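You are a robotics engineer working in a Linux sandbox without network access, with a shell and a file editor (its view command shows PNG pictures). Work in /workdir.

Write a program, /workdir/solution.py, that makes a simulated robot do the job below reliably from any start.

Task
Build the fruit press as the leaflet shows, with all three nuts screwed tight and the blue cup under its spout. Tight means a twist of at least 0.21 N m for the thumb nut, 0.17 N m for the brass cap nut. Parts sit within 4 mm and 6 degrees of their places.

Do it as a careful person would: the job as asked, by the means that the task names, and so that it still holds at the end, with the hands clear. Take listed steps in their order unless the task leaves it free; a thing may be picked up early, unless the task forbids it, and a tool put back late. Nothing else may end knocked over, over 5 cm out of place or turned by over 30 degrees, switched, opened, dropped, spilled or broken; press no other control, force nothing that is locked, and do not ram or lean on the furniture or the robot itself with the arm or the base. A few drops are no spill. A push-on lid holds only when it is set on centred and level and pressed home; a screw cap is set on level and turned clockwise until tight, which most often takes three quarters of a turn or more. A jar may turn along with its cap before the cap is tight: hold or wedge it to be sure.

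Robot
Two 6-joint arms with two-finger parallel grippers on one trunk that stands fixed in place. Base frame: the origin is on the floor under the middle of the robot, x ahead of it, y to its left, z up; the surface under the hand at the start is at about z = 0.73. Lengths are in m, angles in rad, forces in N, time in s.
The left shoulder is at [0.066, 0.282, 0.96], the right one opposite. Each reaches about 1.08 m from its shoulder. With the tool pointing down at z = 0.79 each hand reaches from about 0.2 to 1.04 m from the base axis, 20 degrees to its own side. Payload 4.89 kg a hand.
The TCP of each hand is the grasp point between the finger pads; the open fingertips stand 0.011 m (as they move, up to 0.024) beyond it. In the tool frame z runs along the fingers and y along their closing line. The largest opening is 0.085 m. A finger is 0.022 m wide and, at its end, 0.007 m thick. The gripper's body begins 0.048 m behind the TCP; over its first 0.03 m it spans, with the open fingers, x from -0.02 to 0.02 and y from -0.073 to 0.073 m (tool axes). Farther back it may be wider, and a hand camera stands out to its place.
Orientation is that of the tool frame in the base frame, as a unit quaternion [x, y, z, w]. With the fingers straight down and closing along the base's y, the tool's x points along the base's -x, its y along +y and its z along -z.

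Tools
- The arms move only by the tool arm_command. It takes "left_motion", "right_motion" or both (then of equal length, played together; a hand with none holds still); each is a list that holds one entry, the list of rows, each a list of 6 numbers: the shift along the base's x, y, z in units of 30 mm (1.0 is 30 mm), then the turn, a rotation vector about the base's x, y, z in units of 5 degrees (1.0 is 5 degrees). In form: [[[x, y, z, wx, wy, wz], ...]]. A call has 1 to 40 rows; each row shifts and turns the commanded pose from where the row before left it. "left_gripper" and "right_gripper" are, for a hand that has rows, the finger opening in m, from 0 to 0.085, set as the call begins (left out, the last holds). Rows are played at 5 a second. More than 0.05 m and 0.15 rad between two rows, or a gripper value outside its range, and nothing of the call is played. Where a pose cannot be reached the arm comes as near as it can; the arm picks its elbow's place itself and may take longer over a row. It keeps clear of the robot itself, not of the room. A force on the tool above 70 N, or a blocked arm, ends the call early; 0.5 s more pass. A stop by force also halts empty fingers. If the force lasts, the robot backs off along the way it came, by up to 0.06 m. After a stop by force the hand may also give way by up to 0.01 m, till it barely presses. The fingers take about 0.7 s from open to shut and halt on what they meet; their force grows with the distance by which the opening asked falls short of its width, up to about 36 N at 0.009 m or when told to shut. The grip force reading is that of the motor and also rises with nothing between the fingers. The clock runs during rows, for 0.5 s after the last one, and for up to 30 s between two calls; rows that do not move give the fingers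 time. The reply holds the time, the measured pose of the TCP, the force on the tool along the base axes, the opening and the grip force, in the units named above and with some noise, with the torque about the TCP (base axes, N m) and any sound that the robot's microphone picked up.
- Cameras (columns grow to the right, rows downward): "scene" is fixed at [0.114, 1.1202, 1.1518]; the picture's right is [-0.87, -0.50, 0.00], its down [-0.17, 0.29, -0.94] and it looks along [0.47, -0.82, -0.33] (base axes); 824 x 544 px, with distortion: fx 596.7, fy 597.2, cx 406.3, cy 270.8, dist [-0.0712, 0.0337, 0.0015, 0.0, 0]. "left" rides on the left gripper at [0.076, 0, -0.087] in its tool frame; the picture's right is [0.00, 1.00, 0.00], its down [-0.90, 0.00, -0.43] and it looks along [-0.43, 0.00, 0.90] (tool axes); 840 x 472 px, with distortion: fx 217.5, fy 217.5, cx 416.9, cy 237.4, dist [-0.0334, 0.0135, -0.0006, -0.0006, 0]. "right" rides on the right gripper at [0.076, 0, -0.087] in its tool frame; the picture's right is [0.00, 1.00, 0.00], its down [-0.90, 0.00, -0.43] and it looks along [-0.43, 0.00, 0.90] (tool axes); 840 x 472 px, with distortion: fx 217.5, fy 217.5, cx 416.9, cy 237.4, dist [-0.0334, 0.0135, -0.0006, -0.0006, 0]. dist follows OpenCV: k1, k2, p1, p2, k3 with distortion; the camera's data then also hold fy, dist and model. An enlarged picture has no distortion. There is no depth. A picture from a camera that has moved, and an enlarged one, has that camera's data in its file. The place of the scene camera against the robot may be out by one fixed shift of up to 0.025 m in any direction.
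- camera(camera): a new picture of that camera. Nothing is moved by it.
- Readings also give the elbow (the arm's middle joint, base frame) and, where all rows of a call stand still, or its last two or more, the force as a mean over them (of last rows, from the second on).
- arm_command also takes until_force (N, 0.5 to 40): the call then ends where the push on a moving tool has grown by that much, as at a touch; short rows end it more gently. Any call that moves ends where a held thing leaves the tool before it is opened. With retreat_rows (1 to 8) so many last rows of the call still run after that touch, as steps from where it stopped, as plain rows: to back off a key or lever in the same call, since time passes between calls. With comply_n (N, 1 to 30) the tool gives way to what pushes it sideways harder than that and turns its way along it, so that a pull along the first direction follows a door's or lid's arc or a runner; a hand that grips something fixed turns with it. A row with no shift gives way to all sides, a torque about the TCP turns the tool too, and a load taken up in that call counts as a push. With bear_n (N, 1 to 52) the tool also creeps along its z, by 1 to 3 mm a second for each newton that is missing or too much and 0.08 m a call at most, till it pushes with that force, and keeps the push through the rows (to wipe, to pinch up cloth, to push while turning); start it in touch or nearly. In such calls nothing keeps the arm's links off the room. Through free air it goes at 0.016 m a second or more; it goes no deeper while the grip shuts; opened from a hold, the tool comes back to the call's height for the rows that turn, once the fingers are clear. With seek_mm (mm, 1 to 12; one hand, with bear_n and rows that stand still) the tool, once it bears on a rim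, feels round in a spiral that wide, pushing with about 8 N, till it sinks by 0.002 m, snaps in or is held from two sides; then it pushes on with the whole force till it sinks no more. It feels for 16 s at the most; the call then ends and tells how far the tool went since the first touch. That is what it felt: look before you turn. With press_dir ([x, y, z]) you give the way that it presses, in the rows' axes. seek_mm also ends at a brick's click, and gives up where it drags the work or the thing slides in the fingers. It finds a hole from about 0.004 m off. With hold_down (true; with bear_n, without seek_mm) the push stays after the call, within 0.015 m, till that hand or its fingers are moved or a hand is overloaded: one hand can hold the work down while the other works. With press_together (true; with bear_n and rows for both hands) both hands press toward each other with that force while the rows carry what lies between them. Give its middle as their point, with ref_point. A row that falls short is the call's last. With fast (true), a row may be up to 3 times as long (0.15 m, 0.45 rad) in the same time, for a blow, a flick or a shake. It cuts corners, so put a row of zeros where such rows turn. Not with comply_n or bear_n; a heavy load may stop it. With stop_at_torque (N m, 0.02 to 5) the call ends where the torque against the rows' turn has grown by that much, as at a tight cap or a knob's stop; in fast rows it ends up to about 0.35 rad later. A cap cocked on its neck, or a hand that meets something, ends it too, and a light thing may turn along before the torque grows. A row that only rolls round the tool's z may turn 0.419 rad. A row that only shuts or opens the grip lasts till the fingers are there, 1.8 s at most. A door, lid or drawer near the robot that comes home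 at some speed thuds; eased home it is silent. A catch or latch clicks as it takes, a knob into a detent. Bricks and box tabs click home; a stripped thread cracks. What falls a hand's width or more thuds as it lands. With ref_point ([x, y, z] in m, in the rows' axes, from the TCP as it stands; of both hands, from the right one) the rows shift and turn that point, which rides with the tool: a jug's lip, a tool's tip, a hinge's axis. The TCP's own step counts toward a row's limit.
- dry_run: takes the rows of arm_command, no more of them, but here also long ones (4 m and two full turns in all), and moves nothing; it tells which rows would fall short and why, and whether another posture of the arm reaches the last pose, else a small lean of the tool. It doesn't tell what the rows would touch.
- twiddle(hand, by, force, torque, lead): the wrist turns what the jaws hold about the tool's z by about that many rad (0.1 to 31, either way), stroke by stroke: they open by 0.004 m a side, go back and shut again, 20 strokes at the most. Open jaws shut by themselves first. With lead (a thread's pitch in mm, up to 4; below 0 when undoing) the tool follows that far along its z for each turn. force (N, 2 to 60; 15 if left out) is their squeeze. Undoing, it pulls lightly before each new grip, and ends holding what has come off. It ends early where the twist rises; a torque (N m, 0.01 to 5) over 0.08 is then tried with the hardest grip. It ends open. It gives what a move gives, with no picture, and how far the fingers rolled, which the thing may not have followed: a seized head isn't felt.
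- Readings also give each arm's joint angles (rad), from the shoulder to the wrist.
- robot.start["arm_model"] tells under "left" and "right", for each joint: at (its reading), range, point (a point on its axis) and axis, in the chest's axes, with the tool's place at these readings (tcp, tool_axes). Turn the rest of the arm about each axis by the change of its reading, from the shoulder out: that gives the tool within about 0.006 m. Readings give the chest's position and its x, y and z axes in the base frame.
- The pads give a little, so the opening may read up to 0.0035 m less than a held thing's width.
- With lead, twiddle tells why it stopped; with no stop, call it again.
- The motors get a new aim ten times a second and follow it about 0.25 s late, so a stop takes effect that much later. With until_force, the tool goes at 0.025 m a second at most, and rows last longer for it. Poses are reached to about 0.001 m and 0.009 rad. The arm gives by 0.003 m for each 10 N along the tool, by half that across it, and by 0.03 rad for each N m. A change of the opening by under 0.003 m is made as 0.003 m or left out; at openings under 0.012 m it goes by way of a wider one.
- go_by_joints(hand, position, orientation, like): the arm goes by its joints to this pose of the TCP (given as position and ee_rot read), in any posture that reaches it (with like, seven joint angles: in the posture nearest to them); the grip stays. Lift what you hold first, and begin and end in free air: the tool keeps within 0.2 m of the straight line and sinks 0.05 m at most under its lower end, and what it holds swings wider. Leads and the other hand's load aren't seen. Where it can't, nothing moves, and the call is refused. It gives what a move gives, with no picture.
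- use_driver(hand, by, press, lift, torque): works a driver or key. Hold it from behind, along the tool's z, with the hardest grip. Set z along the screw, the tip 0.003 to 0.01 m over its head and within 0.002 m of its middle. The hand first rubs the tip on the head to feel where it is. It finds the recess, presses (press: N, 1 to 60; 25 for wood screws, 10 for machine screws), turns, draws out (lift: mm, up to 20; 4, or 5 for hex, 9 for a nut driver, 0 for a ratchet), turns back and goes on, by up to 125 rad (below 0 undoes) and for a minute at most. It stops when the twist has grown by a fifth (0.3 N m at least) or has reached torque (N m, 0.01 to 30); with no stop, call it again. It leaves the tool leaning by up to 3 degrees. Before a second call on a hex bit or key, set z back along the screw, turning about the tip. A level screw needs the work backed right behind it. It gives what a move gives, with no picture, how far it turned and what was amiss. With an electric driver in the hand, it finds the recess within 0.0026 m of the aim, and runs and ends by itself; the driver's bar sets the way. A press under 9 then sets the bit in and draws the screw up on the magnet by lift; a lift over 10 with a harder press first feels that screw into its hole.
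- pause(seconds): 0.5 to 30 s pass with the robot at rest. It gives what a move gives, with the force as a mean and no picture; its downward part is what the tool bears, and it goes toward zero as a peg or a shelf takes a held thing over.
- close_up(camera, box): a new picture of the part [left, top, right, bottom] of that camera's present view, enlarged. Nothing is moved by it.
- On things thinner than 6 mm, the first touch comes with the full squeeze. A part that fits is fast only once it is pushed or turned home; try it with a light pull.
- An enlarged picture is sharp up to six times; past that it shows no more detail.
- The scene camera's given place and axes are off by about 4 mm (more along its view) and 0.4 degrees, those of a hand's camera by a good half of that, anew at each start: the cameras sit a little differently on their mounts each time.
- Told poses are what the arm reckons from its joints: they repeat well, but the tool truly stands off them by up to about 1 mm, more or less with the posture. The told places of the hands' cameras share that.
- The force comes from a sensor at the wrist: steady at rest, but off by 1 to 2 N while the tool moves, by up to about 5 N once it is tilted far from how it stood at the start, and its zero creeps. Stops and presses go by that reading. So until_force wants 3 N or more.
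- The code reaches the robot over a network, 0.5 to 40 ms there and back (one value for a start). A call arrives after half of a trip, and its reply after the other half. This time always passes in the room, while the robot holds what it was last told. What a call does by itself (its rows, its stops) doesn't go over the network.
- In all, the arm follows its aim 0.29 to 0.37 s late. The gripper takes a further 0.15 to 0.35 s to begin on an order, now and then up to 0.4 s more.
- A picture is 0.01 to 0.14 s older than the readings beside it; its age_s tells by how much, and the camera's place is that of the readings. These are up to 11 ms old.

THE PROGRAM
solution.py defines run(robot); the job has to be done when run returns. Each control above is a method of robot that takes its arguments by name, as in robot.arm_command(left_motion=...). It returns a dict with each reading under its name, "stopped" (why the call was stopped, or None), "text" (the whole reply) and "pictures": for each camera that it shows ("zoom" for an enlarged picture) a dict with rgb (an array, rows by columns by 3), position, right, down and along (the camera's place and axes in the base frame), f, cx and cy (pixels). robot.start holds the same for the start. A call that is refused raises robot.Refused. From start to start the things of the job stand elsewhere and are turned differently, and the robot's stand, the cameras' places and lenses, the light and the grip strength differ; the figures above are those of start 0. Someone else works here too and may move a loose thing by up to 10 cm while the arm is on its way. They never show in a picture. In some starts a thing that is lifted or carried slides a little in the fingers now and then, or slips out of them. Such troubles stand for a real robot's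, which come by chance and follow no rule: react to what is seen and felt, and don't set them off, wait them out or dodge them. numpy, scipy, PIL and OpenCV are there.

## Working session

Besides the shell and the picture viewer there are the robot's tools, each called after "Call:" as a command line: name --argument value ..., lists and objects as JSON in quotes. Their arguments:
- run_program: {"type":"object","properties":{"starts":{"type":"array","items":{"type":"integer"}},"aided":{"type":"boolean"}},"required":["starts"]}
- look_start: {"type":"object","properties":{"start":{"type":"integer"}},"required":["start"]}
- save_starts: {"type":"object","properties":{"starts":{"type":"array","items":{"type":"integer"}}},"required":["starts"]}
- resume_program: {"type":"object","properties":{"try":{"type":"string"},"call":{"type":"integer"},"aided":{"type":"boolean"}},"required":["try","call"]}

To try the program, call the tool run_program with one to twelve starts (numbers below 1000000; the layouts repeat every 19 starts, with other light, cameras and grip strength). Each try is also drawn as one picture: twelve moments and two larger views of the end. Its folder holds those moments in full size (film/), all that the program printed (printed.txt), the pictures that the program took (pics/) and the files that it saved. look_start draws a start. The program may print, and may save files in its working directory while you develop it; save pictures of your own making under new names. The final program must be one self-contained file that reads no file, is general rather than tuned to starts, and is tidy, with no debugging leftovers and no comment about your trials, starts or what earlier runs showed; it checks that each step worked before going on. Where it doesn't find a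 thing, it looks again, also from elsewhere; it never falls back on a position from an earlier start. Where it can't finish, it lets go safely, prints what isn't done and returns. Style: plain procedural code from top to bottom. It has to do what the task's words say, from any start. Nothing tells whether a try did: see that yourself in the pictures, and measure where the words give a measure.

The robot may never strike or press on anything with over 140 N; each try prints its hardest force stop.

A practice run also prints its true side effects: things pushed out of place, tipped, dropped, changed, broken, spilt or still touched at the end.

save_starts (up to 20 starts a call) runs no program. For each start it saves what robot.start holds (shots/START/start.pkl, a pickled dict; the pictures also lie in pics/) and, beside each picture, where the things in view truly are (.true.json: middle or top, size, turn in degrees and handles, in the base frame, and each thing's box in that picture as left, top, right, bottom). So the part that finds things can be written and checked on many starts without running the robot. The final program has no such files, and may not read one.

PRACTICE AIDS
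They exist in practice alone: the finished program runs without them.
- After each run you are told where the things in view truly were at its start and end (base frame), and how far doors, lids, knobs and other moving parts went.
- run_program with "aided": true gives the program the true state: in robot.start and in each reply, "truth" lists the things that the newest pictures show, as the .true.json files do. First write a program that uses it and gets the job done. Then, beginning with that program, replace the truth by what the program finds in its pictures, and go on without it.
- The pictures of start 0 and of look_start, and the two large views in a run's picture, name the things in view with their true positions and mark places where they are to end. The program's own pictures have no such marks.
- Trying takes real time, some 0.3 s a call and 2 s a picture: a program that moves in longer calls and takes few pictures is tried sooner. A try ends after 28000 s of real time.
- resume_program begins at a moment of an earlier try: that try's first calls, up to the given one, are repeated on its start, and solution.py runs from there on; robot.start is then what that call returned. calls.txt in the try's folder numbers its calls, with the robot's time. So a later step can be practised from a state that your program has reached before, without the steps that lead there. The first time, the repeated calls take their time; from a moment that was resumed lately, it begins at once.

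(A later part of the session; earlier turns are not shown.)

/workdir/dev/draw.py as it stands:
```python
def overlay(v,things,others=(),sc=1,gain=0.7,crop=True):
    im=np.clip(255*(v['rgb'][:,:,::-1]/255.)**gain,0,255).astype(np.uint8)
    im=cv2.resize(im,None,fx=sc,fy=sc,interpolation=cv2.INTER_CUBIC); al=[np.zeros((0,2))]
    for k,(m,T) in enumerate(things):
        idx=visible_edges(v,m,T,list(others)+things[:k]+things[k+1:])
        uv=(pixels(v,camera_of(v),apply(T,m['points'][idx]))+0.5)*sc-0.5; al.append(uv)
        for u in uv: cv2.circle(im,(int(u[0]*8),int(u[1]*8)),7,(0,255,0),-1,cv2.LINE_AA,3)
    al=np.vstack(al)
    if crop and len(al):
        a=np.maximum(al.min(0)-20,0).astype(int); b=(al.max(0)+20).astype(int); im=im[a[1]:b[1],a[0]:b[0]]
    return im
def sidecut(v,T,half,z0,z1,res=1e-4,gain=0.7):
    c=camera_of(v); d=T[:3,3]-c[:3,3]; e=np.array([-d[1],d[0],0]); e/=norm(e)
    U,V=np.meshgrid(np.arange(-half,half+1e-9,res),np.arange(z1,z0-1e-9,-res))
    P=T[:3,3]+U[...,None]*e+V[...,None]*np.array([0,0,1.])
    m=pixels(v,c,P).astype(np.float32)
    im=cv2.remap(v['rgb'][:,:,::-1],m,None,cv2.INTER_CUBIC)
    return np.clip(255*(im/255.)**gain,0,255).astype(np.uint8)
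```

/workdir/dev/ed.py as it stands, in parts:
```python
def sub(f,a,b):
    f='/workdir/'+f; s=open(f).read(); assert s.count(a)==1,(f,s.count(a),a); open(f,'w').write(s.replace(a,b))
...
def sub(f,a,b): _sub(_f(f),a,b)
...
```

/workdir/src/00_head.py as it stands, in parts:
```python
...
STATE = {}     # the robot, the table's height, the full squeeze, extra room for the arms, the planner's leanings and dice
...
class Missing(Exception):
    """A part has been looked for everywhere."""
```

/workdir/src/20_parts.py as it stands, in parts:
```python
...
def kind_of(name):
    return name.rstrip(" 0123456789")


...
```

```bash
cd /workdir; cat src/55_handle.py
```

```text
# ---------------------------------------------------------------- taking parts and setting them down

# kind: the grip's offset along the part's y, the fingertips' height, the opening, the width (mm), the turn (degrees)
GRIPS = {
    "stand": (82, 71.5, 26, 8.3, 0),
    "cup": (0, 36, 76, 57, 0),
    "pan": (75.4, 5.5, 16, 5.7, 0),
    "floor": (-57.6, 15.2, 11, 5.7, 0),
    "stave": (0, 66, 22, 9, 0),
    "hoop": (52.7, 10, 26, 17.3, 0),
    "plunger": (0, 68, 48, 32, 0),
    "crossbar": (0, 74, 26, 10.6, 45),
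    "thumb nut": (0, 6, 44, 29.8, 0),
    "handwheel": (0, 3.5, 46, 34.7, 45),
    "cap nut": (0, 4, 39, 24.8, 0),
}
# kind: the height (mm) on its axis at which a fallen part is taken, and the opening and width for closing along its x
ACROSS = {"cup": (44, 76, 57), "stave": (76, 34, 24), "plunger": (62, 48, 32), "crossbar": (43, 34, 14.4),
          "thumb nut": (13.5, 44, 29.8), "cap nut": (8.5, 39, 24.8)}
LET_GO_ABOVE = {"pan": 0.005, "hoop": 0.005}  # a finger meets the stand's ring or a stave before the part is down
STOPS_ABOVE = {"pan": 0.005, "stave": 0.004, "hoop": 0.011, "thumb nut": 0.007, "handwheel": 0.001, "cap nut": 0.005}
NEARLY = 3.5  # up to this misfit a part is corrected where it is
THREADS = {"thumb nut": (1.25, 0.30), "cap nut": (1.0, 0.25)}  # pitch (mm) and tightening torque (N m)


def widths_of(name, grip=DOWN):
    """The opening for reaching round the part, and its width in the grip."""
    kind = kind_of(name)
    if kind == "stave" and grip[2, 2] > -0.95:
        return np.ptp(STAVE @ grip[:3, 1]) / 1000 + np.array([0.007, 0])
    return np.divide(ACROSS[kind][1:] if kind in ACROSS and abs(grip[0, 1]) > 0.9 else GRIPS[kind][2:4], 1000)


def grips_of(name):
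    """The tool's poses for the grip, in the part's frame.

    The pan is taken between two of its lugs. A finger gets only 6 mm into a slot of the floor; leaning outward puts
    the other one lower on the wall, by as much as lets the squeeze balance the floor's weight. The crossbar is taken
    by the square on its screw. On flat faces the hand may slant, to add to its reach or to keep off a post."""
    y, tip, _, width, turn = GRIPS[kind_of(name)]
    lean = np.clip((165 / STATE["squeeze"] - 3) / 17, 0.07, 0.24) if name == "floor" else 0
    slants = {"crossbar": (0, 0.26, -0.26), "stave": (0, 0.2, -0.2)}.get(kind_of(name), (0,))
    return [at(degrees=bearing) @ at(0, y, tip - 14.5 * lean) @ twist((0, 0, 0, lean, 0, 0))
            @ at(0, 0, 11 * abs(slant), turn + flip) @ twist((0, 0, 0, 0, slant, 0))
            @ at(z=1000 * fingertip(width / 1000)) @ DOWN
            for bearing in {"pan": (-36, 36), "crossbar": (0, 90)}.get(name, (0,))
            for flip in (0, 180) for slant in slants]


def cross_grip(name, inset, turn, height, slant, side, flip):
    """A grip that is slanted against the part's axis, which passes by inset (mm) inside a corner of the pads."""
    grip = at(z=height, degrees=turn) @ twist((0, 0, 0, 0, np.radians(slant), 0))
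    return grip @ at(side * (11 - inset), 0, 1000 * fingertip(widths_of(name, grip @ DOWN)[1]) - inset, flip) @ DOWN


def cross_grips(name):
    """Grips for a fallen part, the firmest first."""
    stave = kind_of(name) == "stave"
    slants = (45, 55, 35, 25, 65, 90, 115, 125, 135, 145, 155)
    return [cross_grip(name, *choice) for choice in product(
        (8, 5.5, 3.5, 2), (90, 0) if stave else (90,), [ACROSS[kind_of(name)][0]], slants, (1, -1), (0, 180))]


def odd_grips(name):
    """A scatter of grips for a stave in a tight place: anywhere along it, shallow, or askew to its faces."""
    dice = STATE["dice"]
    for _ in range(6000):
        turn, half_width, half_depth, play_in = ((0, 4.5, 12, 40), (90, 12, 4.5, 15))[dice.random() < 0.7]
        skew, slant, overlap = dice.triangular(-play_in, 0, play_in), dice.uniform(25, 155), dice.uniform(4, 9)
        (c, c_slant), (s, s_slant) = np.abs([f(np.radians([skew, slant])) for f in (np.cos, np.sin)])
        inset = (overlap - half_depth * c + half_width * s) / (c_slant + s_slant)
        yield cross_grip(name, inset, turn + skew, dice.uniform(44, 83), slant, dice.choice((1, -1)),
                         dice.choice((0, 180)))


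def equal_turns(name):
    return turns(1 if name == "stand" else model_of(name)["symmetry"] or 24)


def equal_poses(name, T):
    return [T @ turn for turn in equal_turns(name)]


def hover_height(name):
    """How far above its grip the hand waits while it looks."""
    return model_of(name)["corners"][:, 2].max() - GRIPS[kind_of(name)][1] / 1000 + 0.022


def raised(T):
    return bool(T[2, 3] > STATE["table"] + 0.05)


def fallen(name):
    return kind_of(name) in ACROSS and tilt_of(WORLD[name]) > 0.5


def in_press(name, T):
    """Whether the pose is at or just over one of the part's places in the press."""
    places = [WORLD[support] @ place for kind, support, place, _, _ in leaflet_steps()
              if kind == kind_of(name) and support in WORLD]
    return raised(T) and any(tilt_of(T) < 0.3 and apart(T, P) < 0.012 and T[2, 3] < P[2, 3] + 0.04 for P in places)


def grip_pose(name, T, grip):
    return shifted(T @ grip, dz=LET_GO_ABOVE[name]) if name in LET_GO_ABOVE and in_press(name, T) else T @ grip


def backed(goal, T, distance):
    """The tool's pose on its way in to the goal; to a tilted part at T it goes along the part or between the pads."""
    up = np.array([0, 0, 1.0])
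    if tilt_of(T) > 0.06:
        up = T[:3, 2] if goal[:3, 2] @ T[:3, 2] < -0.95 else up - goal[2, 1] * goal[:3, 1]
    return shifted(goal, *distance * up / norm(up))


def ranked(hand, name, poses, grip, lift):
    """(cost, index) of the part's poses at which this grip has room, the easiest first."""
    wide, narrow = widths_of(name, grip)
    without = [name] + list(BUILT) * in_press(name, poses[0])
    options = []
    for k, pose in enumerate(poses):
        T, bottom = grip_pose(name, pose, grip), corners_of(name, pose)[:, 2].min()
        if T[2, 2] > -0.45 or apply(T, hand_points(round(narrow * 1000)))[:, 2].min() < bottom + 0.0007:
            continue
        if arm_points(hand, shifted(T, dz=lift), 0.01) is None:
            continue
        if headroom(hand, T, wide, height_map(STATE["margin"], *without)) < 0:
            continue
        if tilt_of(pose) < 0.15 or headroom(hand, T, 0, height_map(0, *without)) > -0.002:
            tight = [headroom(hand, T, wide, height_map(margin, *without)) < 0 for margin in (0.005, 0.012)]
            lean, roll = posture(hand, T)
            stretched = arm_points(hand, shifted(T, dz=lift), 0.03) is None
            cost = abs(roll - STATE["roll"]) + 12 * norm(lean) + 3 * tight[0] + 1.5 * tight[1] + 4 * stretched
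            options.append((cost, k))
    return sorted(options)


def plan(hand, name, start, goals, entry, grips=None):
    """The easiest way for this hand from start to one of the goals: (cost, pose, grip, the goal's index) or None."""
    sources = equal_poses(name, start)
    ways = []
    for grip in grips or grips_of(name):
        picks = ranked(hand, name, sources, grip, hover_height(name))
        places = ranked(hand, name, goals, grip, entry + 0.025) if picks else []
        ways += [(a + b, sources[i], grip, j) for a, i in picks[:2] for b, j in places[:2]]
    for cost, source, grip, j in sorted(ways, key=lambda way: way[0]):
        if route(hand, shifted(source @ grip, dz=0.03), shifted(goals[j] @ grip, dz=entry + 0.025),
                 widths_of(name, grip)[1], (name, inv(grip)), margins=(0.018,)):
            return cost, source, grip, j
    return None


def viewpoints(hand, name, hover):
    """A pose beside the hover, if there is room for one, and the hover itself."""
    heights, width = height_map(0.015), widths_of(name)[0]
    for T in [shifted(hover @ frame((0, y, 0)), dz=dz) for dz in (0.05, 0.1, 0.15, 0.02) for y in (0.07, -0.07)]:
        if headroom(hand, T, width, heights) > 0.015 and arm_points(hand, T, 0.012) is not None:
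            if route(hand, hover, T, width, margins=(0.018,)):
                return [T, hover]
    return [hover]


def refit(views, model, T, slack, others):
    """The fit from T or, if that is clearly better, from the likeliest pose near it; and its score."""
    close = fit(views, model, T, slack, NEAR, others)
    wide = fit(views, model, likeliest(views, model, T, nearby(model), others), slack, FAR, others)
    return wide if wide[1] > close[1] + 0.04 else close


def relocate(name, T):
    """Records a part's new pose, and takes along what is built on it."""
    move = T @ inv(WORLD[name])
    WORLD[name] = T
    for other, support in BUILT.items():
        if support == name and other != "cup":
            relocate(other, move @ WORLD[other])


def lose(name):
    """Marks a part as one that has to be looked for anew."""
    LOST[name] = apply(WORLD.pop(name), model_of(name)["corners"].mean(0))[:2]


def measure(hand, name, T, stops):
    """Views the part, thought to be at T, from these stops, and records its pose; it is lost if it is not there."""
    model, others = model_of(name), scenery(name)
    views = []
    for stop in stops:
        if norm(stop - AIM[hand]) > 0.01:
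            travel(hand, stop)
        views.append(look_at(hand, name, T))
    found, quality = refit(views, model, T, FREE, others)
    if raised(T) and quality < SURE:
        askew = tumble(views, model, T, others)
        found, quality = askew if askew[1] > quality + 0.08 else (found, quality)
    note("  measured", name, _mm(T, found), quality, "z", (found[2, 3] - STATE["table"]) * 1000)
    if tilt_of(found) * model["corners"][:, 0].max() < 0.001:
        level = fit(views, model, frame(found[:3, 3], yaw_of(found)), UPRIGHT, NEAR[1:], others)
        found, quality = level if level[1] > 0.8 * quality else (found, quality)
        note("  levelled", _mm(T, found), quality)
    keep("m" + name, views, [(model, found)], others)
    if quality < FOUND or score(views[-1:], model, found, others) < 0.8 * FOUND:
        lose(name)
        raise Setback(f"the {kind_of(name)} is not where it should be")
    WORLD[name] = found
    return found


def grasp(hand, name, goal):
    """Goes down round the part to the tool pose goal, and takes hold of it."""
    T = WORLD[name]
    wide, narrow = widths_of(name, inv(T) @ goal)
    glide(hand, backed(goal, T, hover_height(name) - 0.017))
    deeper, pace = (0.001, 0.0012) if name == "floor" else (0.0, 0.004)
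    glide(hand, backed(goal, T, -deeper), pace, until_force=4)
    note("  at grip", _mm(goal, tool(hand)))
    if tool(hand)[2, 3] > goal[2, 3] + 0.003:
        glide(hand, backed(goal, T, hover_height(name)))
        raise Setback(f"the fingers did not get round the {kind_of(name)}")
    set_fingers(hand, squeezed(name))
    if not (0.005 if kind_of(name) == "stave" else narrow - 0.0045) < opening(hand) < narrow + 0.0025:
        set_fingers(hand, wide)
        glide(hand, backed(goal, T, hover_height(name)), 0.01)
        raise Setback(f"the fingers did not close well on the {kind_of(name)}")
    HELD[hand] = (name, frame((inv(tool(hand)) @ goal)[:3, 3] * (1, 0, 1)) @ inv(goal) @ WORLD.pop(name))


def pick(hand, name, source, grip):
    """Looks at the part once more and takes hold of it."""
    take_turn(hand)
    stops = viewpoints(hand, name, backed(source @ grip, source, hover_height(name)))
    travel(hand, stops[0], widths_of(name, grip)[0])
    T = measure(hand, name, source, stops)
    if not ranked(hand, name, [T], grip, 0.02):
        raise Setback(f"the {kind_of(name)} needs another grip")
    if not raised(T) and tilt_of(T) < 0.1:
        HOME[name] = T
    grasp(hand, name, grip_pose(name, T, grip))


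def measure_hold(hand):
    """Finds anew how the part sits in the fingers, where it may have slid or sagged."""
    name, hold = HELD[hand]
    model, before, others = model_of(name), tool(hand) @ hold, scenery()
    views = [look(hand, np.vstack([apply(shifted(before, dz=dz), model["corners"]) for dz in (0, -0.008)]))]
    pinch = inv(hold) @ frame((0, 0, 0.015))
    sag = 0.06 * (GRIPS[kind_of(name)][0] != 0)
    slack = (0.001, 0.001, 0.003, sag, 0.05, 0.04 * (kind_of(name) != "stave"))
    slides = [pinch @ twist((0, 0, dz, rx, ry, 0)) @ inv(pinch) for dz in np.arange(-2, 13) * 0.001
              for rx in np.unique(np.arange(-7, 8) * sag / 2) for ry in np.arange(-4, 5) * 0.035]
    fits = [fit(views, model, before, np.minimum(slack, [0.0005] * 3 + [0.005] * 3), NEAR[1:], others, pinch),
            fit(views, model, before, slack, NEAR, others, pinch),
            fit(views, model, likeliest(views, model, before, slides, others, 0.0007), slack, NEAR, others, pinch)]
    T = fits[np.argmax([quality - doubt for (_, quality), doubt in zip(fits, (0, 0.04, 0.08))])][0]
    note("  hold", _mm(before, T), *[q for _, q in fits])
    HELD[hand] = (name, inv(tool(hand)) @ T)
    keep("hold" + name, views, [(model, tool(hand) @ HELD[hand][1])], others)


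def carry(hand, T):
    """Brings the held part to this pose and sees how it sits in the fingers there."""
    travel(hand, T @ inv(HELD[hand][1]))
    measure_hold(hand)


def lower(hand, T, entry):
    """Lowers the held part to the pose T till it bears; tells how far above T it has stopped."""
    name, hold = HELD[hand]
    goal = T @ inv(hold)
    mouth = WORLD["hoop"] if name == "plunger" and raised(T) else T
    for height in (entry + 0.012, entry + 0.004):
        if tool(hand)[2, 3] > goal[2, 3] + height:
            glide(hand, shifted(goal, *(mouth - T)[:2, 3], height))
    glide(hand, shifted(goal, dz=-0.006), 0.003, until_force=10 if raised(T) and name != "hoop" else 4)
    note("  down", _mm(goal, tool(hand)))
    return tool(hand)[2, 3] - goal[2, 3]


def let_go(hand):
    name, hold = HELD.pop(hand)
    WORLD[name] = tool(hand) @ hold
    set_fingers(hand, widths_of(name, inv(hold))[0])
    rise(hand, hover_height(name), 0.01)


def sight_support(hand, support, place):
    """Finds anew where the support is, while the held part hangs over its place on it."""
    name, hold = HELD[hand]
    corners = model_of(name)["corners"]
    foot = apply(WORLD[support] @ place, corners[corners[:, 2] < 0.025])
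    views = [look_at(hand, support, WORLD[support]),
             look(hand, np.vstack([foot + offset for offset in rod(0.02, -0.01, 0.01, sides=4)]))]
    model, others = model_of(support), scenery(support) + [(model_of(name), tool(hand) @ hold)]
    T, quality = refit(views, model, WORLD[support], (0.002, 0.002, 0, 0, 0, 0.01), others)
    note("  support", support, _mm(WORLD[support], T), quality)
    keep("set" + name, views, [(model, T), others[-1]], others[:-1])
    if quality < 0.8 * FOUND:
        raise Setback(f"the {support} is not where it should be")
    relocate(support, T)


def set_on(hand, support, place, entry):
    """Lowers the held part to its place, which is given in the support's frame."""
    name = HELD[hand][0]
    for x, y in ((0, 0), (0, 0), (1, 0), (-1, 0), (0, 1), (0, -1)):
        carry(hand, shifted(WORLD[support] @ place, dz=entry + 0.025))
        if name != "cup":
            sight_support(hand, support, place)
        if lower(hand, WORLD[support] @ place @ at(x, y), entry) < STOPS_ABOVE.get(kind_of(name), 0) + 0.0025:
            return
    raise Setback(f"the {kind_of(name)} does not go down to its place")


def misfit(name, T, goal):
    """How far the part is off, as a share of what the task allows; a raised edge counts as well."""
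    corners = model_of(name)["corners"]
    middle = (0, 0, corners[:, 2].max() / 2)
    lifted = (apply(T, corners) - apply(frame(goal[:3, 3], yaw_of(T)), corners))[:, 2].max()
    angle = norm(turn_between(T, goal)) if model_of(name)["symmetry"] else tilt_of(T)
    return max(norm(apply(T, middle) - apply(goal, middle)) / 0.004, angle / np.radians(6), lifted / 0.005)


def regrip(hand, name):
    """Takes a part that is nearly in place again, by its highest side; returns the turn by which it then counts."""
    T = WORLD[name]
    ways = [(cost - 1000 * (T @ turn @ grip)[2, 3], turn, grip) for grip in grips_of(name)
            for cost, k in ranked(hand, name, equal_poses(name, T), grip, 0.03)
            for turn in [equal_turns(name)[k]]]
    if not ways:
        raise Setback(f"the {kind_of(name)} cannot be taken again")
    _, turn, grip = min(ways, key=lambda way: way[0])
    target = grip_pose(name, T @ turn, grip)
    WORLD[name] = T @ turn
    travel(hand, shifted(target, dz=hover_height(name)), widths_of(name)[0])
    grasp(hand, name, target)
    return turn


def nudge(hand, name, goal):
    """Sets a part right that is nearly in place."""
    yaw = yaw_of(goal if model_of(name)["symmetry"] else WORLD[name])
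    turn = regrip(hand, name)
    goal = frame(goal[:3, 3], yaw) @ turn
    rise(hand, 0.002)
    glide(hand, shifted(goal @ inv(HELD[hand][1]), dz=0.002), 0.003, until_force=10)
    lower(hand, goal, 0.01)
    let_go(hand)
    WORLD[name] = WORLD[name] @ inv(turn)


def seat_hoop(hand, name, goal):
    """With the shut fingers, presses the hoop's highest side down or, once it is down, draws it over from within."""
    T, goal = WORLD[name], frame(goal[:3, 3], yaw_of(WORLD[name]))
    high = max((apply(turn, (0.05, 0, 0.02)) for turn in turns(36)), key=lambda spot: apply(T, spot)[2])
    toward = np.arctan2(*(goal - T)[1::-1, 3])
    if (apply(T, high) - apply(goal, high))[2] > 0.002:
        force, way = 30, [apply(T, high) + (0, 0, dz) for dz in (0.004, -0.0015)]
        way += [apply(goal, high) + (0, 0, dz) for dz in (-0.0015, -0.0135)]
    else:
        force, way = 8, apply(frame(goal[:3, 3], toward), [(0.022, 0, 0.015), (0.0356, 0, 0.015)])
    roll = wrap(toward - heading(hand, way[0]), np.pi)
    first = pointing_down(hand, way[0] + (0, 0, fingertip(0)), roll)
    poses = [shifted(first, *(point - way[0])) for point in way]
    travel(hand, shifted(first, dz=0.03), 0)
    if not glide(hand, first, 0.004, until_force=6):
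        rows = sum((rows_between(a, b, 0.0015) for a, b in zip([AIM[hand]] + poses[1:], poses[1:])), [])
        play(hand, rows + [STILL] * 3, until_force=force)
    note("  pressed", force, _mm(poses[-1], tool(hand)), READINGS[hand + "_wrist_force"])
    rise(hand, 0.045, 0.008)


def settle(hand, name, goal):
    """Looks how the part has come to rest, and corrects it until it sits well within what is allowed."""
    for allowed in (0.55, 0.6, 0.7, 0.8, 0.9):
        error = misfit(name, measure(hand, name, goal, viewpoints(hand, name, AIM[hand])[::-1]), goal)
        note("  misfit", name, error)
        if error < allowed:
            WORLD[name] = frame(np.r_[WORLD[name][:2, 3], goal[2, 3]], yaw_of(WORLD[name]))
            return
        if error > NEARLY or allowed == 0.9:
            break
        (seat_hoop if name == "hoop" else nudge)(hand, name, goal)
    raise Setback(f"the {kind_of(name)} has not come to rest in its place")


def twiddle(hand, pitch, torque):
    """Turns a nut on, or off with a pitch below 0, until something stops it; returns what did."""
    for _ in range(5):
        stopped = call("twiddle", hand=hand, by=31 * np.sign(pitch), force=25, torque=torque, lead=pitch)["stopped"]
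        AIM[hand] = tool(hand)
        if stopped:
            break
    return stopped or ""


def screw(hand, name, goal):
    """Turns the held nut down until it is tight on its seat; one that binds on the way is taken off again."""
    _, hold = HELD.pop(hand)
    pitch, torque = THREADS[kind_of(name)]
    for _ in range(3):
        tight = "torque asked" in twiddle(hand, pitch, torque)
        HELD[hand] = (name, hold)
        let_go(hand)
        T = measure(hand, name, WORLD[name], viewpoints(hand, name, AIM[hand])[::-1])
        note("  nut", tight, _mm(goal, T))
        seated = apart(T, goal) < 0.003 and T[2, 3] < goal[2, 3] + 0.002
        if tight and seated:
            return
        if apart(T, goal) > 0.003:
            break
        regrip(hand, name)
        _, hold = HELD.pop(hand)
        if tight:
            twiddle(hand, -pitch, 2 * torque)
            HELD[hand] = (name, hold)
            break
    raise Setback(f"the {kind_of(name)} has not come down tight on its seat")
```

```bash
cd /workdir; cat > /tmp/e1.py <<'EOF'
import sys; sys.path.insert(0,'/workdir/dev')
from ed import sub
sub('00_head','''class Missing(Exception):
    """A part has been looked for everywhere."""''','''class DeadEnd(Exception):
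    """There is no use in trying a step again."""''')
sub('00_head',"STATE = {}     # the robot, the table's height, the full squeeze, extra room for the arms, the planner's leanings and dice","STATE = {}     # the robot, the table's height, the full squeeze, extra room for the arms, the planner's leanings")
sub('50_find','raise Missing(','raise DeadEnd(')
sub('60_run','''        except Missing as missing:
            print(f"Giving up: {missing}.")''','''        except DeadEnd as dead_end:
            print(f"Giving up: {dead_end}.")''')
sub('60_run','''    for k, (roll, leftward) in enumerate(''','''    STATE["slides"] = 0
    for k, (roll, leftward) in enumerate(''')
sub('57_recover','''    drag = bool(kind_of''','''    STATE["slides"] += 1
    if STATE["slides"] > 10:
        raise DeadEnd(f"the {kind_of(name)} cannot be got out of where it lies")
    drag = bool(kind_of''')
sub('50_find','''"""Three pictures of a spot from different places: round about it, or so far out from the press as to see under it."""''','''"""Three pictures of a spot, from round about it or from so far out from the press as to see under it."""''')
EOF
python /tmp/e1.py; grep -n "Missing" src/* dev/*.py; python dev/clean.py; python dev/names.py; cat src/10_geometry.py src/20_parts.py
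```

```text
1960 lines; long: []
unused globals ['run']
long lines []
# ---------------------------------------------------------------- frames

def frame(position=(0, 0, 0), yaw=0.0):
    """A level frame at this position, turned by yaw about the vertical."""
    T = np.eye(4)
    T[:2, :2] = [[np.cos(yaw), -np.sin(yaw)], [np.sin(yaw), np.cos(yaw)]]
    T[:3, 3] = position
    return T


def at(x=0.0, y=0.0, z=0.0, degrees=0.0):
    """The same from millimetres and degrees."""
    return frame((x / 1000, y / 1000, z / 1000), np.radians(degrees))


def twist(x):
    """The frame for a shift x[:3] and a rotation vector x[3:6]."""
    T = frame(x[:3])
    T[:3, :3] = cv2.Rodrigues(np.array(x[3:6], float))[0]
    return T


def shifted(T, dx=0.0, dy=0.0, dz=0.0):
    return frame((dx, dy, dz)) @ T


def apply(T, points):
    return np.asarray(points, float) @ T[:3, :3].T + T[:3, 3]


def yaw_of(T):
    return np.arctan2(T[1, 0] - T[0, 1], T[0, 0] + T[1, 1])


def tilt_of(T):
    return np.arccos(np.clip(T[2, 2], -1, 1))


def turn_between(A, B):
    return Rotation.from_matrix(B[:3, :3] @ A[:3, :3].T).as_rotvec()


def wrap(angle, period=2 * np.pi):
    return (angle + period / 2) % period - period / 2


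def apart(A, B):
    """Level distance between two frames."""
    return norm(A[:2, 3] - B[:2, 3])


def outside(spots, points):
    """How far each spot lies outside the outline of these points, seen from above."""
    outline = ConvexHull(points[:, :2]).equations
    return (spots[:, :2] @ outline[:, :2].T + outline[:, 2]).max(1)


# ---------------------------------------------------------------- shapes, as unions of convex solids (mm)

def lathe(profile, x=0.0, y=0.0, sides=36, phase=0.0):
    """Corners of a convex solid of revolution; profile lists (radius, height)."""
    a = np.radians(phase) + np.arange(sides) * 2 * np.pi / sides
    return np.vstack([np.c_[x + r * np.cos(a), y + r * np.sin(a), a * 0 + z] for r, z in profile])


def rod(radius, z0, z1, x=0.0, y=0.0, sides=36):
    return lathe([(radius, z0), (radius, z1)], x, y, sides)


def block(x0, x1, y0, y1, z0, z1):
    return np.array([(x, y, z) for x in (x0, x1) for y in (y0, y1) for z in (z0, z1)], float)


def turned(points, degrees):
    return apply(frame(yaw=np.radians(degrees)), points)


def wall(profile, angles, x=0.0):
    """A ring's segments between these angles; profile is its convex cross-section."""
    section = np.array([(r, 0, z) for r, z in profile], float)
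    return [np.vstack([turned(section, a), turned(section, b)]) + (x, 0, 0) for a, b in zip(angles, angles[1:])]


def tube(r0, r1, z0, z1, angles, x=0.0):
    return wall([(r0, z0), (r1, z0), (r1, z1), (r0, z1)], angles, x)


def planes_of(hull):
    return hull.equations[np.unique(hull.equations.round(5), axis=0, return_index=True)[1]]


def ball_round(points):
    middle = (points.min(0) + points.max(0)) / 2
    return np.r_[middle, norm(points - middle, axis=1).max()]


def shape(solids, spacing, plain=()):
    """Points along the outer edges of the solids; the plain solids hide edges but have none."""
    corners = [np.asarray(s, float) / 1000 for s in list(solids) + list(plain)]
    hulls = [ConvexHull(points) for points in corners]
    bodies = [planes_of(hull) for hull in hulls]
    rows = []
    for k, hull in enumerate(hulls[:len(solids)]):
        normals = hull.equations[:, :3]
        for i, (triangle, neighbours) in enumerate(zip(hull.simplices, hull.neighbors)):
            for c, j in enumerate(neighbours):
                if j > i and normals[i] @ normals[j] < 0.9999:
                    a, b = corners[k][np.delete(triangle, c)]
                    count = max(1, int(round(norm(b - a) * 1000 / spacing)))
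                    rows += [np.r_[a + (b - a) * (m + 0.5) / count, (b - a) / norm(b - a), normals[i], normals[j], k]
                             for m in range(count)]
    rows = np.array(rows).reshape(-1, 13)
    for k, planes in enumerate(bodies):
        rows = rows[(rows[:, 12] == k) | ((rows[:, :3] @ planes[:, :3].T + planes[:, 3]).max(1) > 5e-5)]
    return {"points": rows[:, :3], "tangents": rows[:, 3:6], "n1": rows[:, 6:9], "n2": rows[:, 9:12],
            "bodies": bodies, "balls": np.array([ball_round(points) for points in corners]),
            "solids": corners, "corners": np.vstack(corners)}


def near_sight_lines(points, eye, balls):
    """Whether the lines from the points to the eye pass through the balls; one of the two may be a single one."""
    rays = eye - points
    t = np.clip(((balls[..., :3] - points) * rays).sum(-1) / (rays * rays).sum(-1), 0, 1)
    return norm(points + t[:, None] * rays - balls[..., :3], axis=1) < balls[..., 3]


def hidden(points, eye, model):
    """Which points the model hides from the eye; all are given in its frame."""
    out = np.zeros(len(points), bool)
    if len(points):
        ball = ball_round(points)
        for k in np.flatnonzero(near_sight_lines(ball[:3], eye, model["balls"] + (0, 0, 0, ball[3]))):
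            near = np.flatnonzero(~out & near_sight_lines(points, eye, model["balls"][k]))
            normals, offsets = model["bodies"][k][:, :3].T, model["bodies"][k][:, 3]
            slope = (eye - points[near]) @ normals
            t = -(points[near] @ normals + offsets) / np.where(np.abs(slope) < 1e-12, 1e-12, slope)
            out[near] = np.where(slope <= -1e-12, t, 0).max(1) < np.where(slope > -1e-12, t, 1).min(1)
    return out

# ---------------------------------------------------------------- the parts

POST_X, POST_TOP, STUD_TOP, PLATE_TOP, UNDERSIDE = 106, 200, 232, 70, 59.6
PAN_FLOOR, SLOT_FLOOR, SLOT_RADIUS, FLOOR_TOP, HOOP_SEAT = 4, 5, 48.6, 21, 77
CUP_OUT = 125
RACK = [(x, y) for y in (-35, 35) for x in range(-112, 113, 56)]
TRAY_TOP = 0.005
STAVE = np.vstack([block(-12, 12, -4.5, 4.5, 2.2, 85.8), block(-10.9, 10.9, -3.4, 3.4, 0, 88)])


def arc(count, start=0, end=360):
    return np.linspace(start, end, count + 1)


def ring_wall(angles):
    return wall([(78.8, PLATE_TOP), (86.2, PLATE_TOP), (86.2, 80), (81.2, 80), (78.8, 77)], angles)


def stand_shape():
    solids = [np.vstack([rod(29.3, UNDERSIDE, PLATE_TOP - 0.7, x, y, 24)
                         for x in (-98.3, 98.3) for y in (-60.3, 60.3)])]
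    solids += ring_wall(arc(28, -79.2, 259.2))
    for x in (-POST_X, POST_X):
        solids += [rod(12, PLATE_TOP, 77.7, x), rod(8, 77.7, POST_TOP, x), rod(3.9, POST_TOP, 226.5, x, sides=16),
                   lathe([(3.2, 226.5), (3.2, STUD_TOP - 1), (2.2, STUD_TOP)], x, sides=16)]
    return shape(solids, 5, [rod(13, 0, UNDERSIDE - 2, x, y, 12) for x in (-100.5, 100.5) for y in (-65.5, 65.5)])


def tray_shape():
    section = np.array([(r, 0, z) for r in (12, 15) for z in (0, 9)], float)
    bends = ((145, 161, 0), (-145, 161, 0), (-145, -161, 0), (145, -161, 0))
    sections = [turned(section, 90 * k + a) + bend for k, bend in enumerate(bends) for a in (0, 45, 90)]
    return shape([np.vstack(pair) for pair in zip(sections, np.roll(sections, 1, 0))], 6,
                 [block(-155, 155, -171, 171, 0, 1000 * TRAY_TOP)])


def pan_shape():
    solids = wall([(72.8, 0), (77.8, 0), (77.8, 22.3), (75.2, 22.3), (72.8, 19.2)], arc(28, -80.1, 260.1))
    solids += [block(x - 1.35, x + 1.35, -119.6, -73.2, 0, 16) for x in (-10.95, 10.95)]
    section = ((60.6, PAN_FLOOR), (66, PAN_FLOOR), (66, 12.3), (63, 12.3), (60.6, 8))
    lug = [(x, y, z) for x in (-12, 12) for y, z in section]
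    solids += [turned(lug, 72 * k) for k in range(5)]
    return shape(solids, 4, [rod(72.5, 0, PAN_FLOOR), block(-9.6, 9.6, -119.6, -70, 0, PAN_FLOOR)])


def floor_shape():
    k = 1 / np.cos(np.pi / 10)
    solids = wall([(54.5 * k, 0), (59.8 * k, 0), (59.8 * k, 21), (56.5 * k, 21), (54.5 * k, 18)], arc(10))
    solids.append(lathe([(43.7 * k, 0), (43.7 * k, 21.5)], sides=10))
    return shape(solids, 4, [lathe([(57 * k, 0), (57 * k, SLOT_FLOOR)], sides=10)])


def bar_shape():
    solids = [block(-96, 96, -9, 9, 2, 17.6), rod(17.9, 0, 28), rod(7.2, 28, 68.5, sides=24), rod(11, 68.5, 72.5),
              lathe([(7.5, 72.5), (7.5, 86.3), (5.3, 88.2)], sides=4), rod(2.8, 88.2, 100, sides=16)]
    for x in (-POST_X, POST_X):
        solids += tube(4.6, 13.9, 0, 20.3, arc(24), x)
    return shape(solids, 3)


def wheel_shape():
    ball = lathe([(4.1, 0), (8, 4.4), (8, 11.6), (4.1, 16)], 50, sides=12)
    spoke = rod(4.4, 14, 44, sides=12)[:, ::-1] + (0, 0, 8)
    return shape(tube(8.25, 18.8, 0, 16, arc(4)) + [turned(s, 90 * k) for k in range(4) for s in (ball, spoke)], 3)


def part(model, colour, level, symmetry):
    """level: height (mm) of the outline that is searched for; symmetry: equal turns in a circle, 0 if round."""
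    return dict(model, colour=colour, level=level / 1000, symmetry=symmetry)


PARTS = {
    "stand": part(stand_shape(), "red", PLATE_TOP, 2),
    "tray": part(tray_shape(), "grey", 9, 2),
    "cup": part(shape(wall([(25, 0), (28.9, 54), (25.7, 54), (22, 0)], arc(36)), 4, [rod(23, 0, 3)]), "blue", 54, 0),
    "pan": part(pan_shape(), "grey", 19.5, 1),
    "floor": part(floor_shape(), "dark", 21, 10),
    "stave": part(shape([STAVE], 2), "wood", 88, 2),
    "rack": part(shape([STAVE + (x, y, 0) for x, y in RACK], 3,
                       [block(x - 15.5, x + 15.5, y - 8, y + 8, 0, 22) for x, y in RACK]), "wood", 88, 2),
    "hoop": part(shape(wall([(60.6, 0), (61.4, 0), (61.4, 20), (45.5, 20), (45.5, 16)], arc(48)), 4), "grey", 20, 0),
    "plunger": part(shape([rod(42.5, 0, 16), lathe([(16, 16), (16, 88), (14, 90)]), rod(11.9, 90, 91)], 4),
                    "wood", 16, 0),
    "crossbar": part(bar_shape(), "red", 19, 2),
    "thumb nut": part(shape([lathe([(14.7, 6.3), (14.7, 19), (13.1, 21)]), rod(9, 0, 6.3), rod(4, -0.1, 1)], 2),
                      "dark", 18, 0),
    "handwheel": part(wheel_shape(), "red or dark", 14, 4),
    "cap nut": part(shape([lathe([(12.2, 0), (12.2, 16.1), (8.55, 20.3)]), rod(3, -0.1, 1)], 2), "brass", 17, 0),
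}
# kind: the tilts (degrees) at which a fallen part can come to lie; at the first it lies on its side
FALLS = {"cup": (86, 180), "stave": (90, 60, 30), "hoop": (180,), "plunger": (110, 180), "crossbar": (95,),
         "thumb nut": (90, 43, 180), "cap nut": (90, 131, 180)}
RING_BACK = shape(ring_wall(arc(4, 66, 114)), 2)
RING_BACK = dict(RING_BACK, **{key: RING_BACK[key][np.abs(RING_BACK["points"][:, 0]) < 0.012]
                               for key in ("points", "tangents", "n1", "n2")})
FIXTURES = {"holder": shape([np.vstack([rod(4, 0, 22, x, y, 8) for x in (-11.5, 11.5) for y in (-4, 4)])], 4),
            "leaflet": shape([], 1, [block(0.37 * z, 200, -240, 240, 0, z + 15) for z in range(0, 280, 15)])}


def kind_of(name):
    return name.rstrip(" 0123456789")


def model_of(name):
    return FIXTURES.get(kind_of(name)) or PARTS[kind_of(name)]


def corners_of(name, T):
    return apply(T, model_of(name)["corners"])


def resting(name, tilt):
    """The part's poses on a level top at this tilt (degrees), each in a level frame under its middle."""
    rests = []
    for spin in (0, 90) if kind_of(name) == "stave" and tilt else (0,):
        T = twist((0, 0, 0, np.radians(tilt), 0, 0)) @ at(degrees=spin)
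        low, high = (limit(corners_of(name, T), axis=0) for limit in (np.min, np.max))
        rests.append(frame(-np.r_[(low + high)[:2] / 2, low[2]]) @ T)
    return rests


def rests_of(name):
    return [np.eye(4)] + [T for tilt in FALLS.get(kind_of(name), ()) for T in resting(name, tilt)]


def scenery(*without):
    return [(model_of(name), T) for name, T in WORLD.items() if name not in without]


def fingertip(width):
    """How far the fingertips stand beyond the TCP at this opening."""
    return np.sqrt(0.05715 ** 2 - (width / 2 - 0.0052) ** 2) - 0.0330


@lru_cache(None)
def hand_shape(width_mm):
    """The gripper with its camera, in the tool frame."""
    half, tip = width_mm / 2, fingertip(width_mm / 1000) * 1000
    elbow = 64 + half * 0.28
    finger = [block(-11, 11, half, half + 7, tip - 38, tip), block(-8.5, 8.5, half + 6, half + 13, tip - 42, tip - 6),
              np.vstack([block(-19, 19, half, half + 29, tip - 52, tip - 41), block(-19, 19, 5, elbow, -98, tip - 85)])]
    body = np.vstack([block(-19, 19, -18, 18, -60, -48), block(-19, 19, -42, 42, -105, -78)])
    return shape([], 1, finger + [f * (1, -1, 1) for f in finger] + [body, rod(39, -200, -97, sides=12),
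                                                                   block(-54, -30, -25, 25, -128, -81)])


CAMERA_BODY = shape([], 1, [block(59, 100, -25, 25, -118, -78)])
```

Call:
run_program --starts '[100,114]' --aided false

```text
start 100: the program ran to its end; ended at 1356 s after 537 calls; force stops 0; side effects: none; picture: runs/059_start100/film.png
truly, at the start (base frame, m): fruit press stand middle [0.615, 0.25, 0.846], turned -90.0 degrees; tasting cup middle [0.449, 0.484, 0.762], turned -106.0 degrees; juice pan middle [0.645, 0.664, 0.746], turned -85.0 degrees; basket floor middle [0.474, 0.671, 0.745], turned -85.0 degrees; wooden stave middle [0.471, 0.043, 0.779], turned -93.0 degrees; wooden stave middle [0.469, -0.013, 0.779], turned -93.0 degrees; wooden stave middle [0.466, -0.069, 0.779], turned -93.0 degrees; wooden stave middle [0.463, -0.125, 0.779], turned -93.0 degrees; wooden stave middle [0.461, -0.181, 0.779], turned -93.0 degrees; wooden stave middle [0.541, 0.039, 0.779], turned -93.0 degrees; wooden stave middle [0.538, -0.017, 0.779], turned -93.0 degrees; wooden stave middle [0.536, -0.072, 0.779], turned -93.0 degrees; wooden stave middle [0.533, -0.128, 0.779], turned -93.0 degrees; wooden stave middle [0.531, -0.184, 0.779], turned -93.0 degrees; basket hoop middle [0.561, 0.501, 0.745], turned -85.0 degrees; press plunger middle [0.699, 0.494, 0.78], turned 31.0 degrees
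truly, at the end (base frame, m): fruit press stand middle [0.615, 0.25, 0.846], turned -90.0 degrees; tasting cup middle [0.489, 0.25, 0.757], turned -135.0 degrees; juice pan middle [0.595, 0.25, 0.811], turned -90.0 degrees; basket floor middle [0.616, 0.25, 0.814], turned 161.0 degrees; wooden stave middle [0.664, 0.249, 0.853], turned -91.0 degrees; wooden stave middle [0.656, 0.221, 0.853], turned 52.0 degrees; wooden stave middle [0.631, 0.203, 0.853], turned 17.0 degrees; wooden stave middle [0.602, 0.297, 0.853], turned 17.0 degrees; wooden stave middle [0.577, 0.279, 0.853], turned 53.0 degrees; wooden stave middle [0.657, 0.279, 0.853], turned -56.0 degrees; wooden stave middle [0.632, 0.297, 0.853], turned -19.0 degrees; wooden stave middle [0.6, 0.204, 0.853], turned -18.0 degrees; wooden stave middle [0.575, 0.221, 0.853], turned -55.0 degrees; wooden stave middle [0.566, 0.251, 0.853], turned -91.0 degrees; basket hoop middle [0.615, 0.252, 0.891], turned -152.0 degrees; press plunger middle [0.615, 0.25, 0.87], turned 16.0 degrees
The press is built.

start 114: the program ran to its end; ended at 1606 s after 589 calls; force stops 0; side effects: none; picture: runs/059_start114/film.png
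truly, at the start (base frame, m): fruit press stand middle [0.53, 0.254, 0.846], turned -170.0 degrees; tasting cup middle [0.414, 0.433, 0.762], turned -89.0 degrees; juice pan middle [0.608, 0.619, 0.746], turned -89.0 degrees; basket floor middle [0.438, 0.636, 0.745], turned -89.0 degrees; wooden stave middle [0.444, 0.071, 0.779], turned -99.0 degrees; wooden stave middle [0.435, 0.015, 0.779], turned -99.0 degrees; wooden stave middle [0.425, -0.04, 0.779], turned -99.0 degrees; wooden stave middle [0.416, -0.095, 0.779], turned -99.0 degrees; wooden stave middle [0.407, -0.15, 0.779], turned -99.0 degrees; wooden stave middle [0.513, 0.059, 0.779], turned -99.0 degrees; wooden stave middle [0.504, 0.004, 0.779], turned -99.0 degrees; wooden stave middle [0.494, -0.051, 0.779], turned -99.0 degrees; wooden stave middle [0.485, -0.106, 0.779], turned -99.0 degrees; wooden stave middle [0.476, -0.162, 0.779], turned -99.0 degrees; basket hoop middle [0.513, 0.461, 0.745], turned -89.0 degrees; press plunger middle [0.655, 0.457, 0.78], turned -89.0 degrees
truly, at the end (base frame, m): fruit press stand middle [0.532, 0.236, 0.846], turned -170.0 degrees; tasting cup middle [0.51, 0.36, 0.757], turned 158.0 degrees; juice pan middle [0.529, 0.257, 0.811], turned -170.0 degrees; basket floor middle [0.533, 0.236, 0.814], turned -134.0 degrees; wooden stave middle [0.541, 0.187, 0.853], turned 9.0 degrees; wooden stave middle [0.512, 0.191, 0.853], turned -26.0 degrees; wooden stave middle [0.49, 0.212, 0.853], turned -62.0 degrees; wooden stave middle [0.577, 0.259, 0.853], turned -62.0 degrees; wooden stave middle [0.556, 0.281, 0.853], turned -26.0 degrees; wooden stave middle [0.569, 0.202, 0.853], turned 47.0 degrees; wooden stave middle [0.582, 0.228, 0.853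], turned 82.0 degrees; wooden stave middle [0.484, 0.243, 0.853], turned 82.0 degrees; wooden stave middle [0.498, 0.27, 0.853], turned 46.0 degrees; wooden stave middle [0.525, 0.285, 0.853], turned 10.0 degrees; basket hoop middle [0.532, 0.237, 0.891], turned -110.0 degrees; press plunger middle [0.533, 0.236, 0.87], turned -109.0 degrees
Setback: the cup is not in the fingers any more.
Setback: the floor is not in the fingers any more.
Setback: the stave is not in the fingers any more.
The press is built.
```

View /workdir/runs/059_start114/film.png

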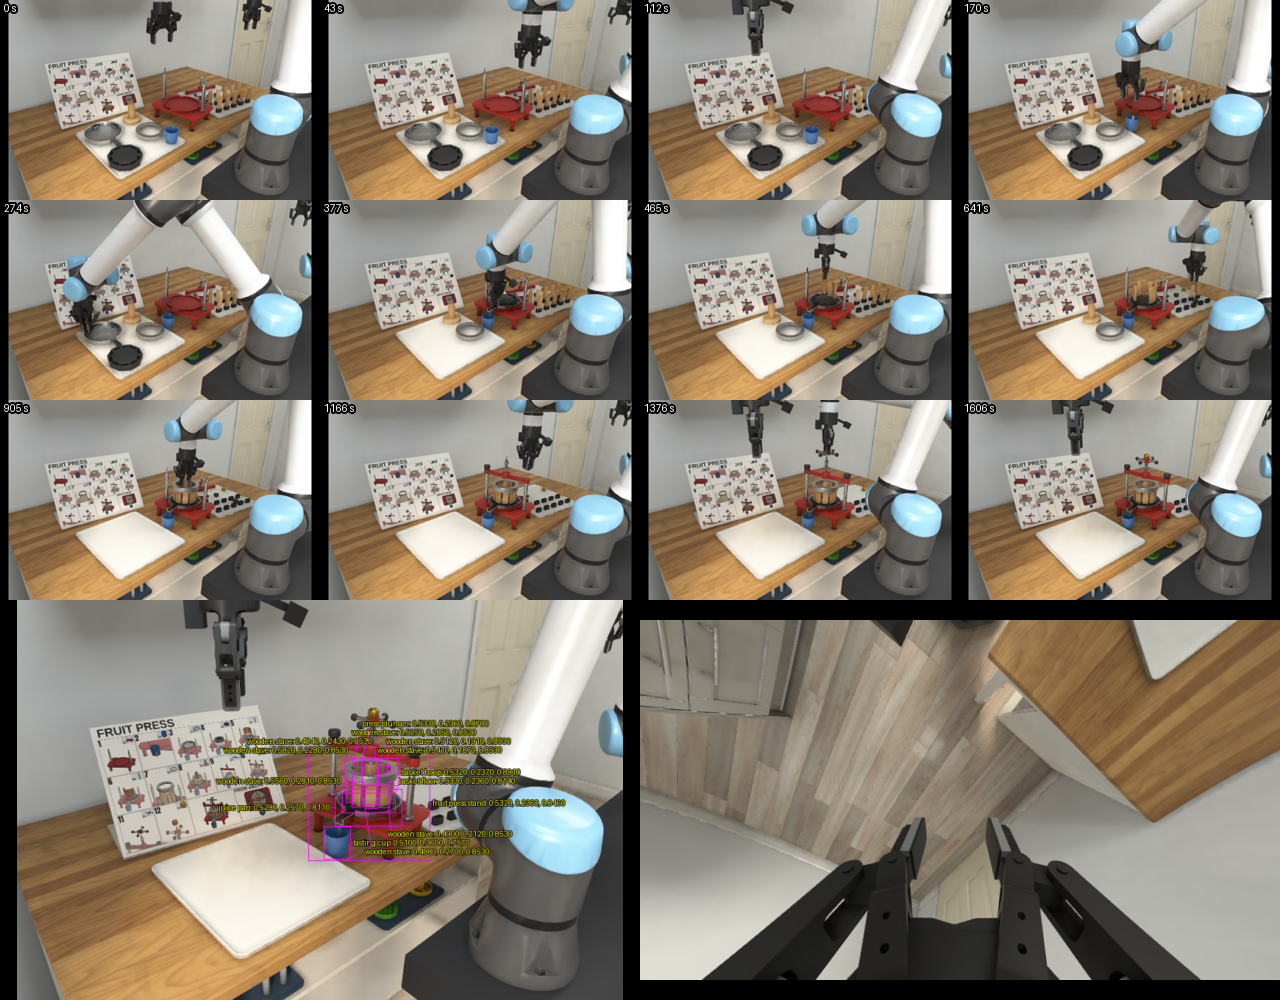

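```bash
cd /workdir; cp solution.py dev/solution_clean_v7.py; cp -r src dev/src_v7; ls runs/059_start114 runs/059_start114/film; tail -5 runs/059_start114/calls.txt | cut -c1-250
```

```text
runs/059_start114:
calls.txt
film
film.png
pics
printed.txt
solution.py

runs/059_start114/film:
00_0s.png
01_43s.png
02_112s.png
03_170s.png
04_274s.png
05_377s.png
06_465s.png
07_641s.png
08_905s.png
09_1166s.png
10_1376s.png
11_1606s.png
585 1597.7 s close_up
586 1600.5 s arm_command
587 1602.3 s arm_command
588 1602.3 s close_up
589 1606.2 s arm_command
```

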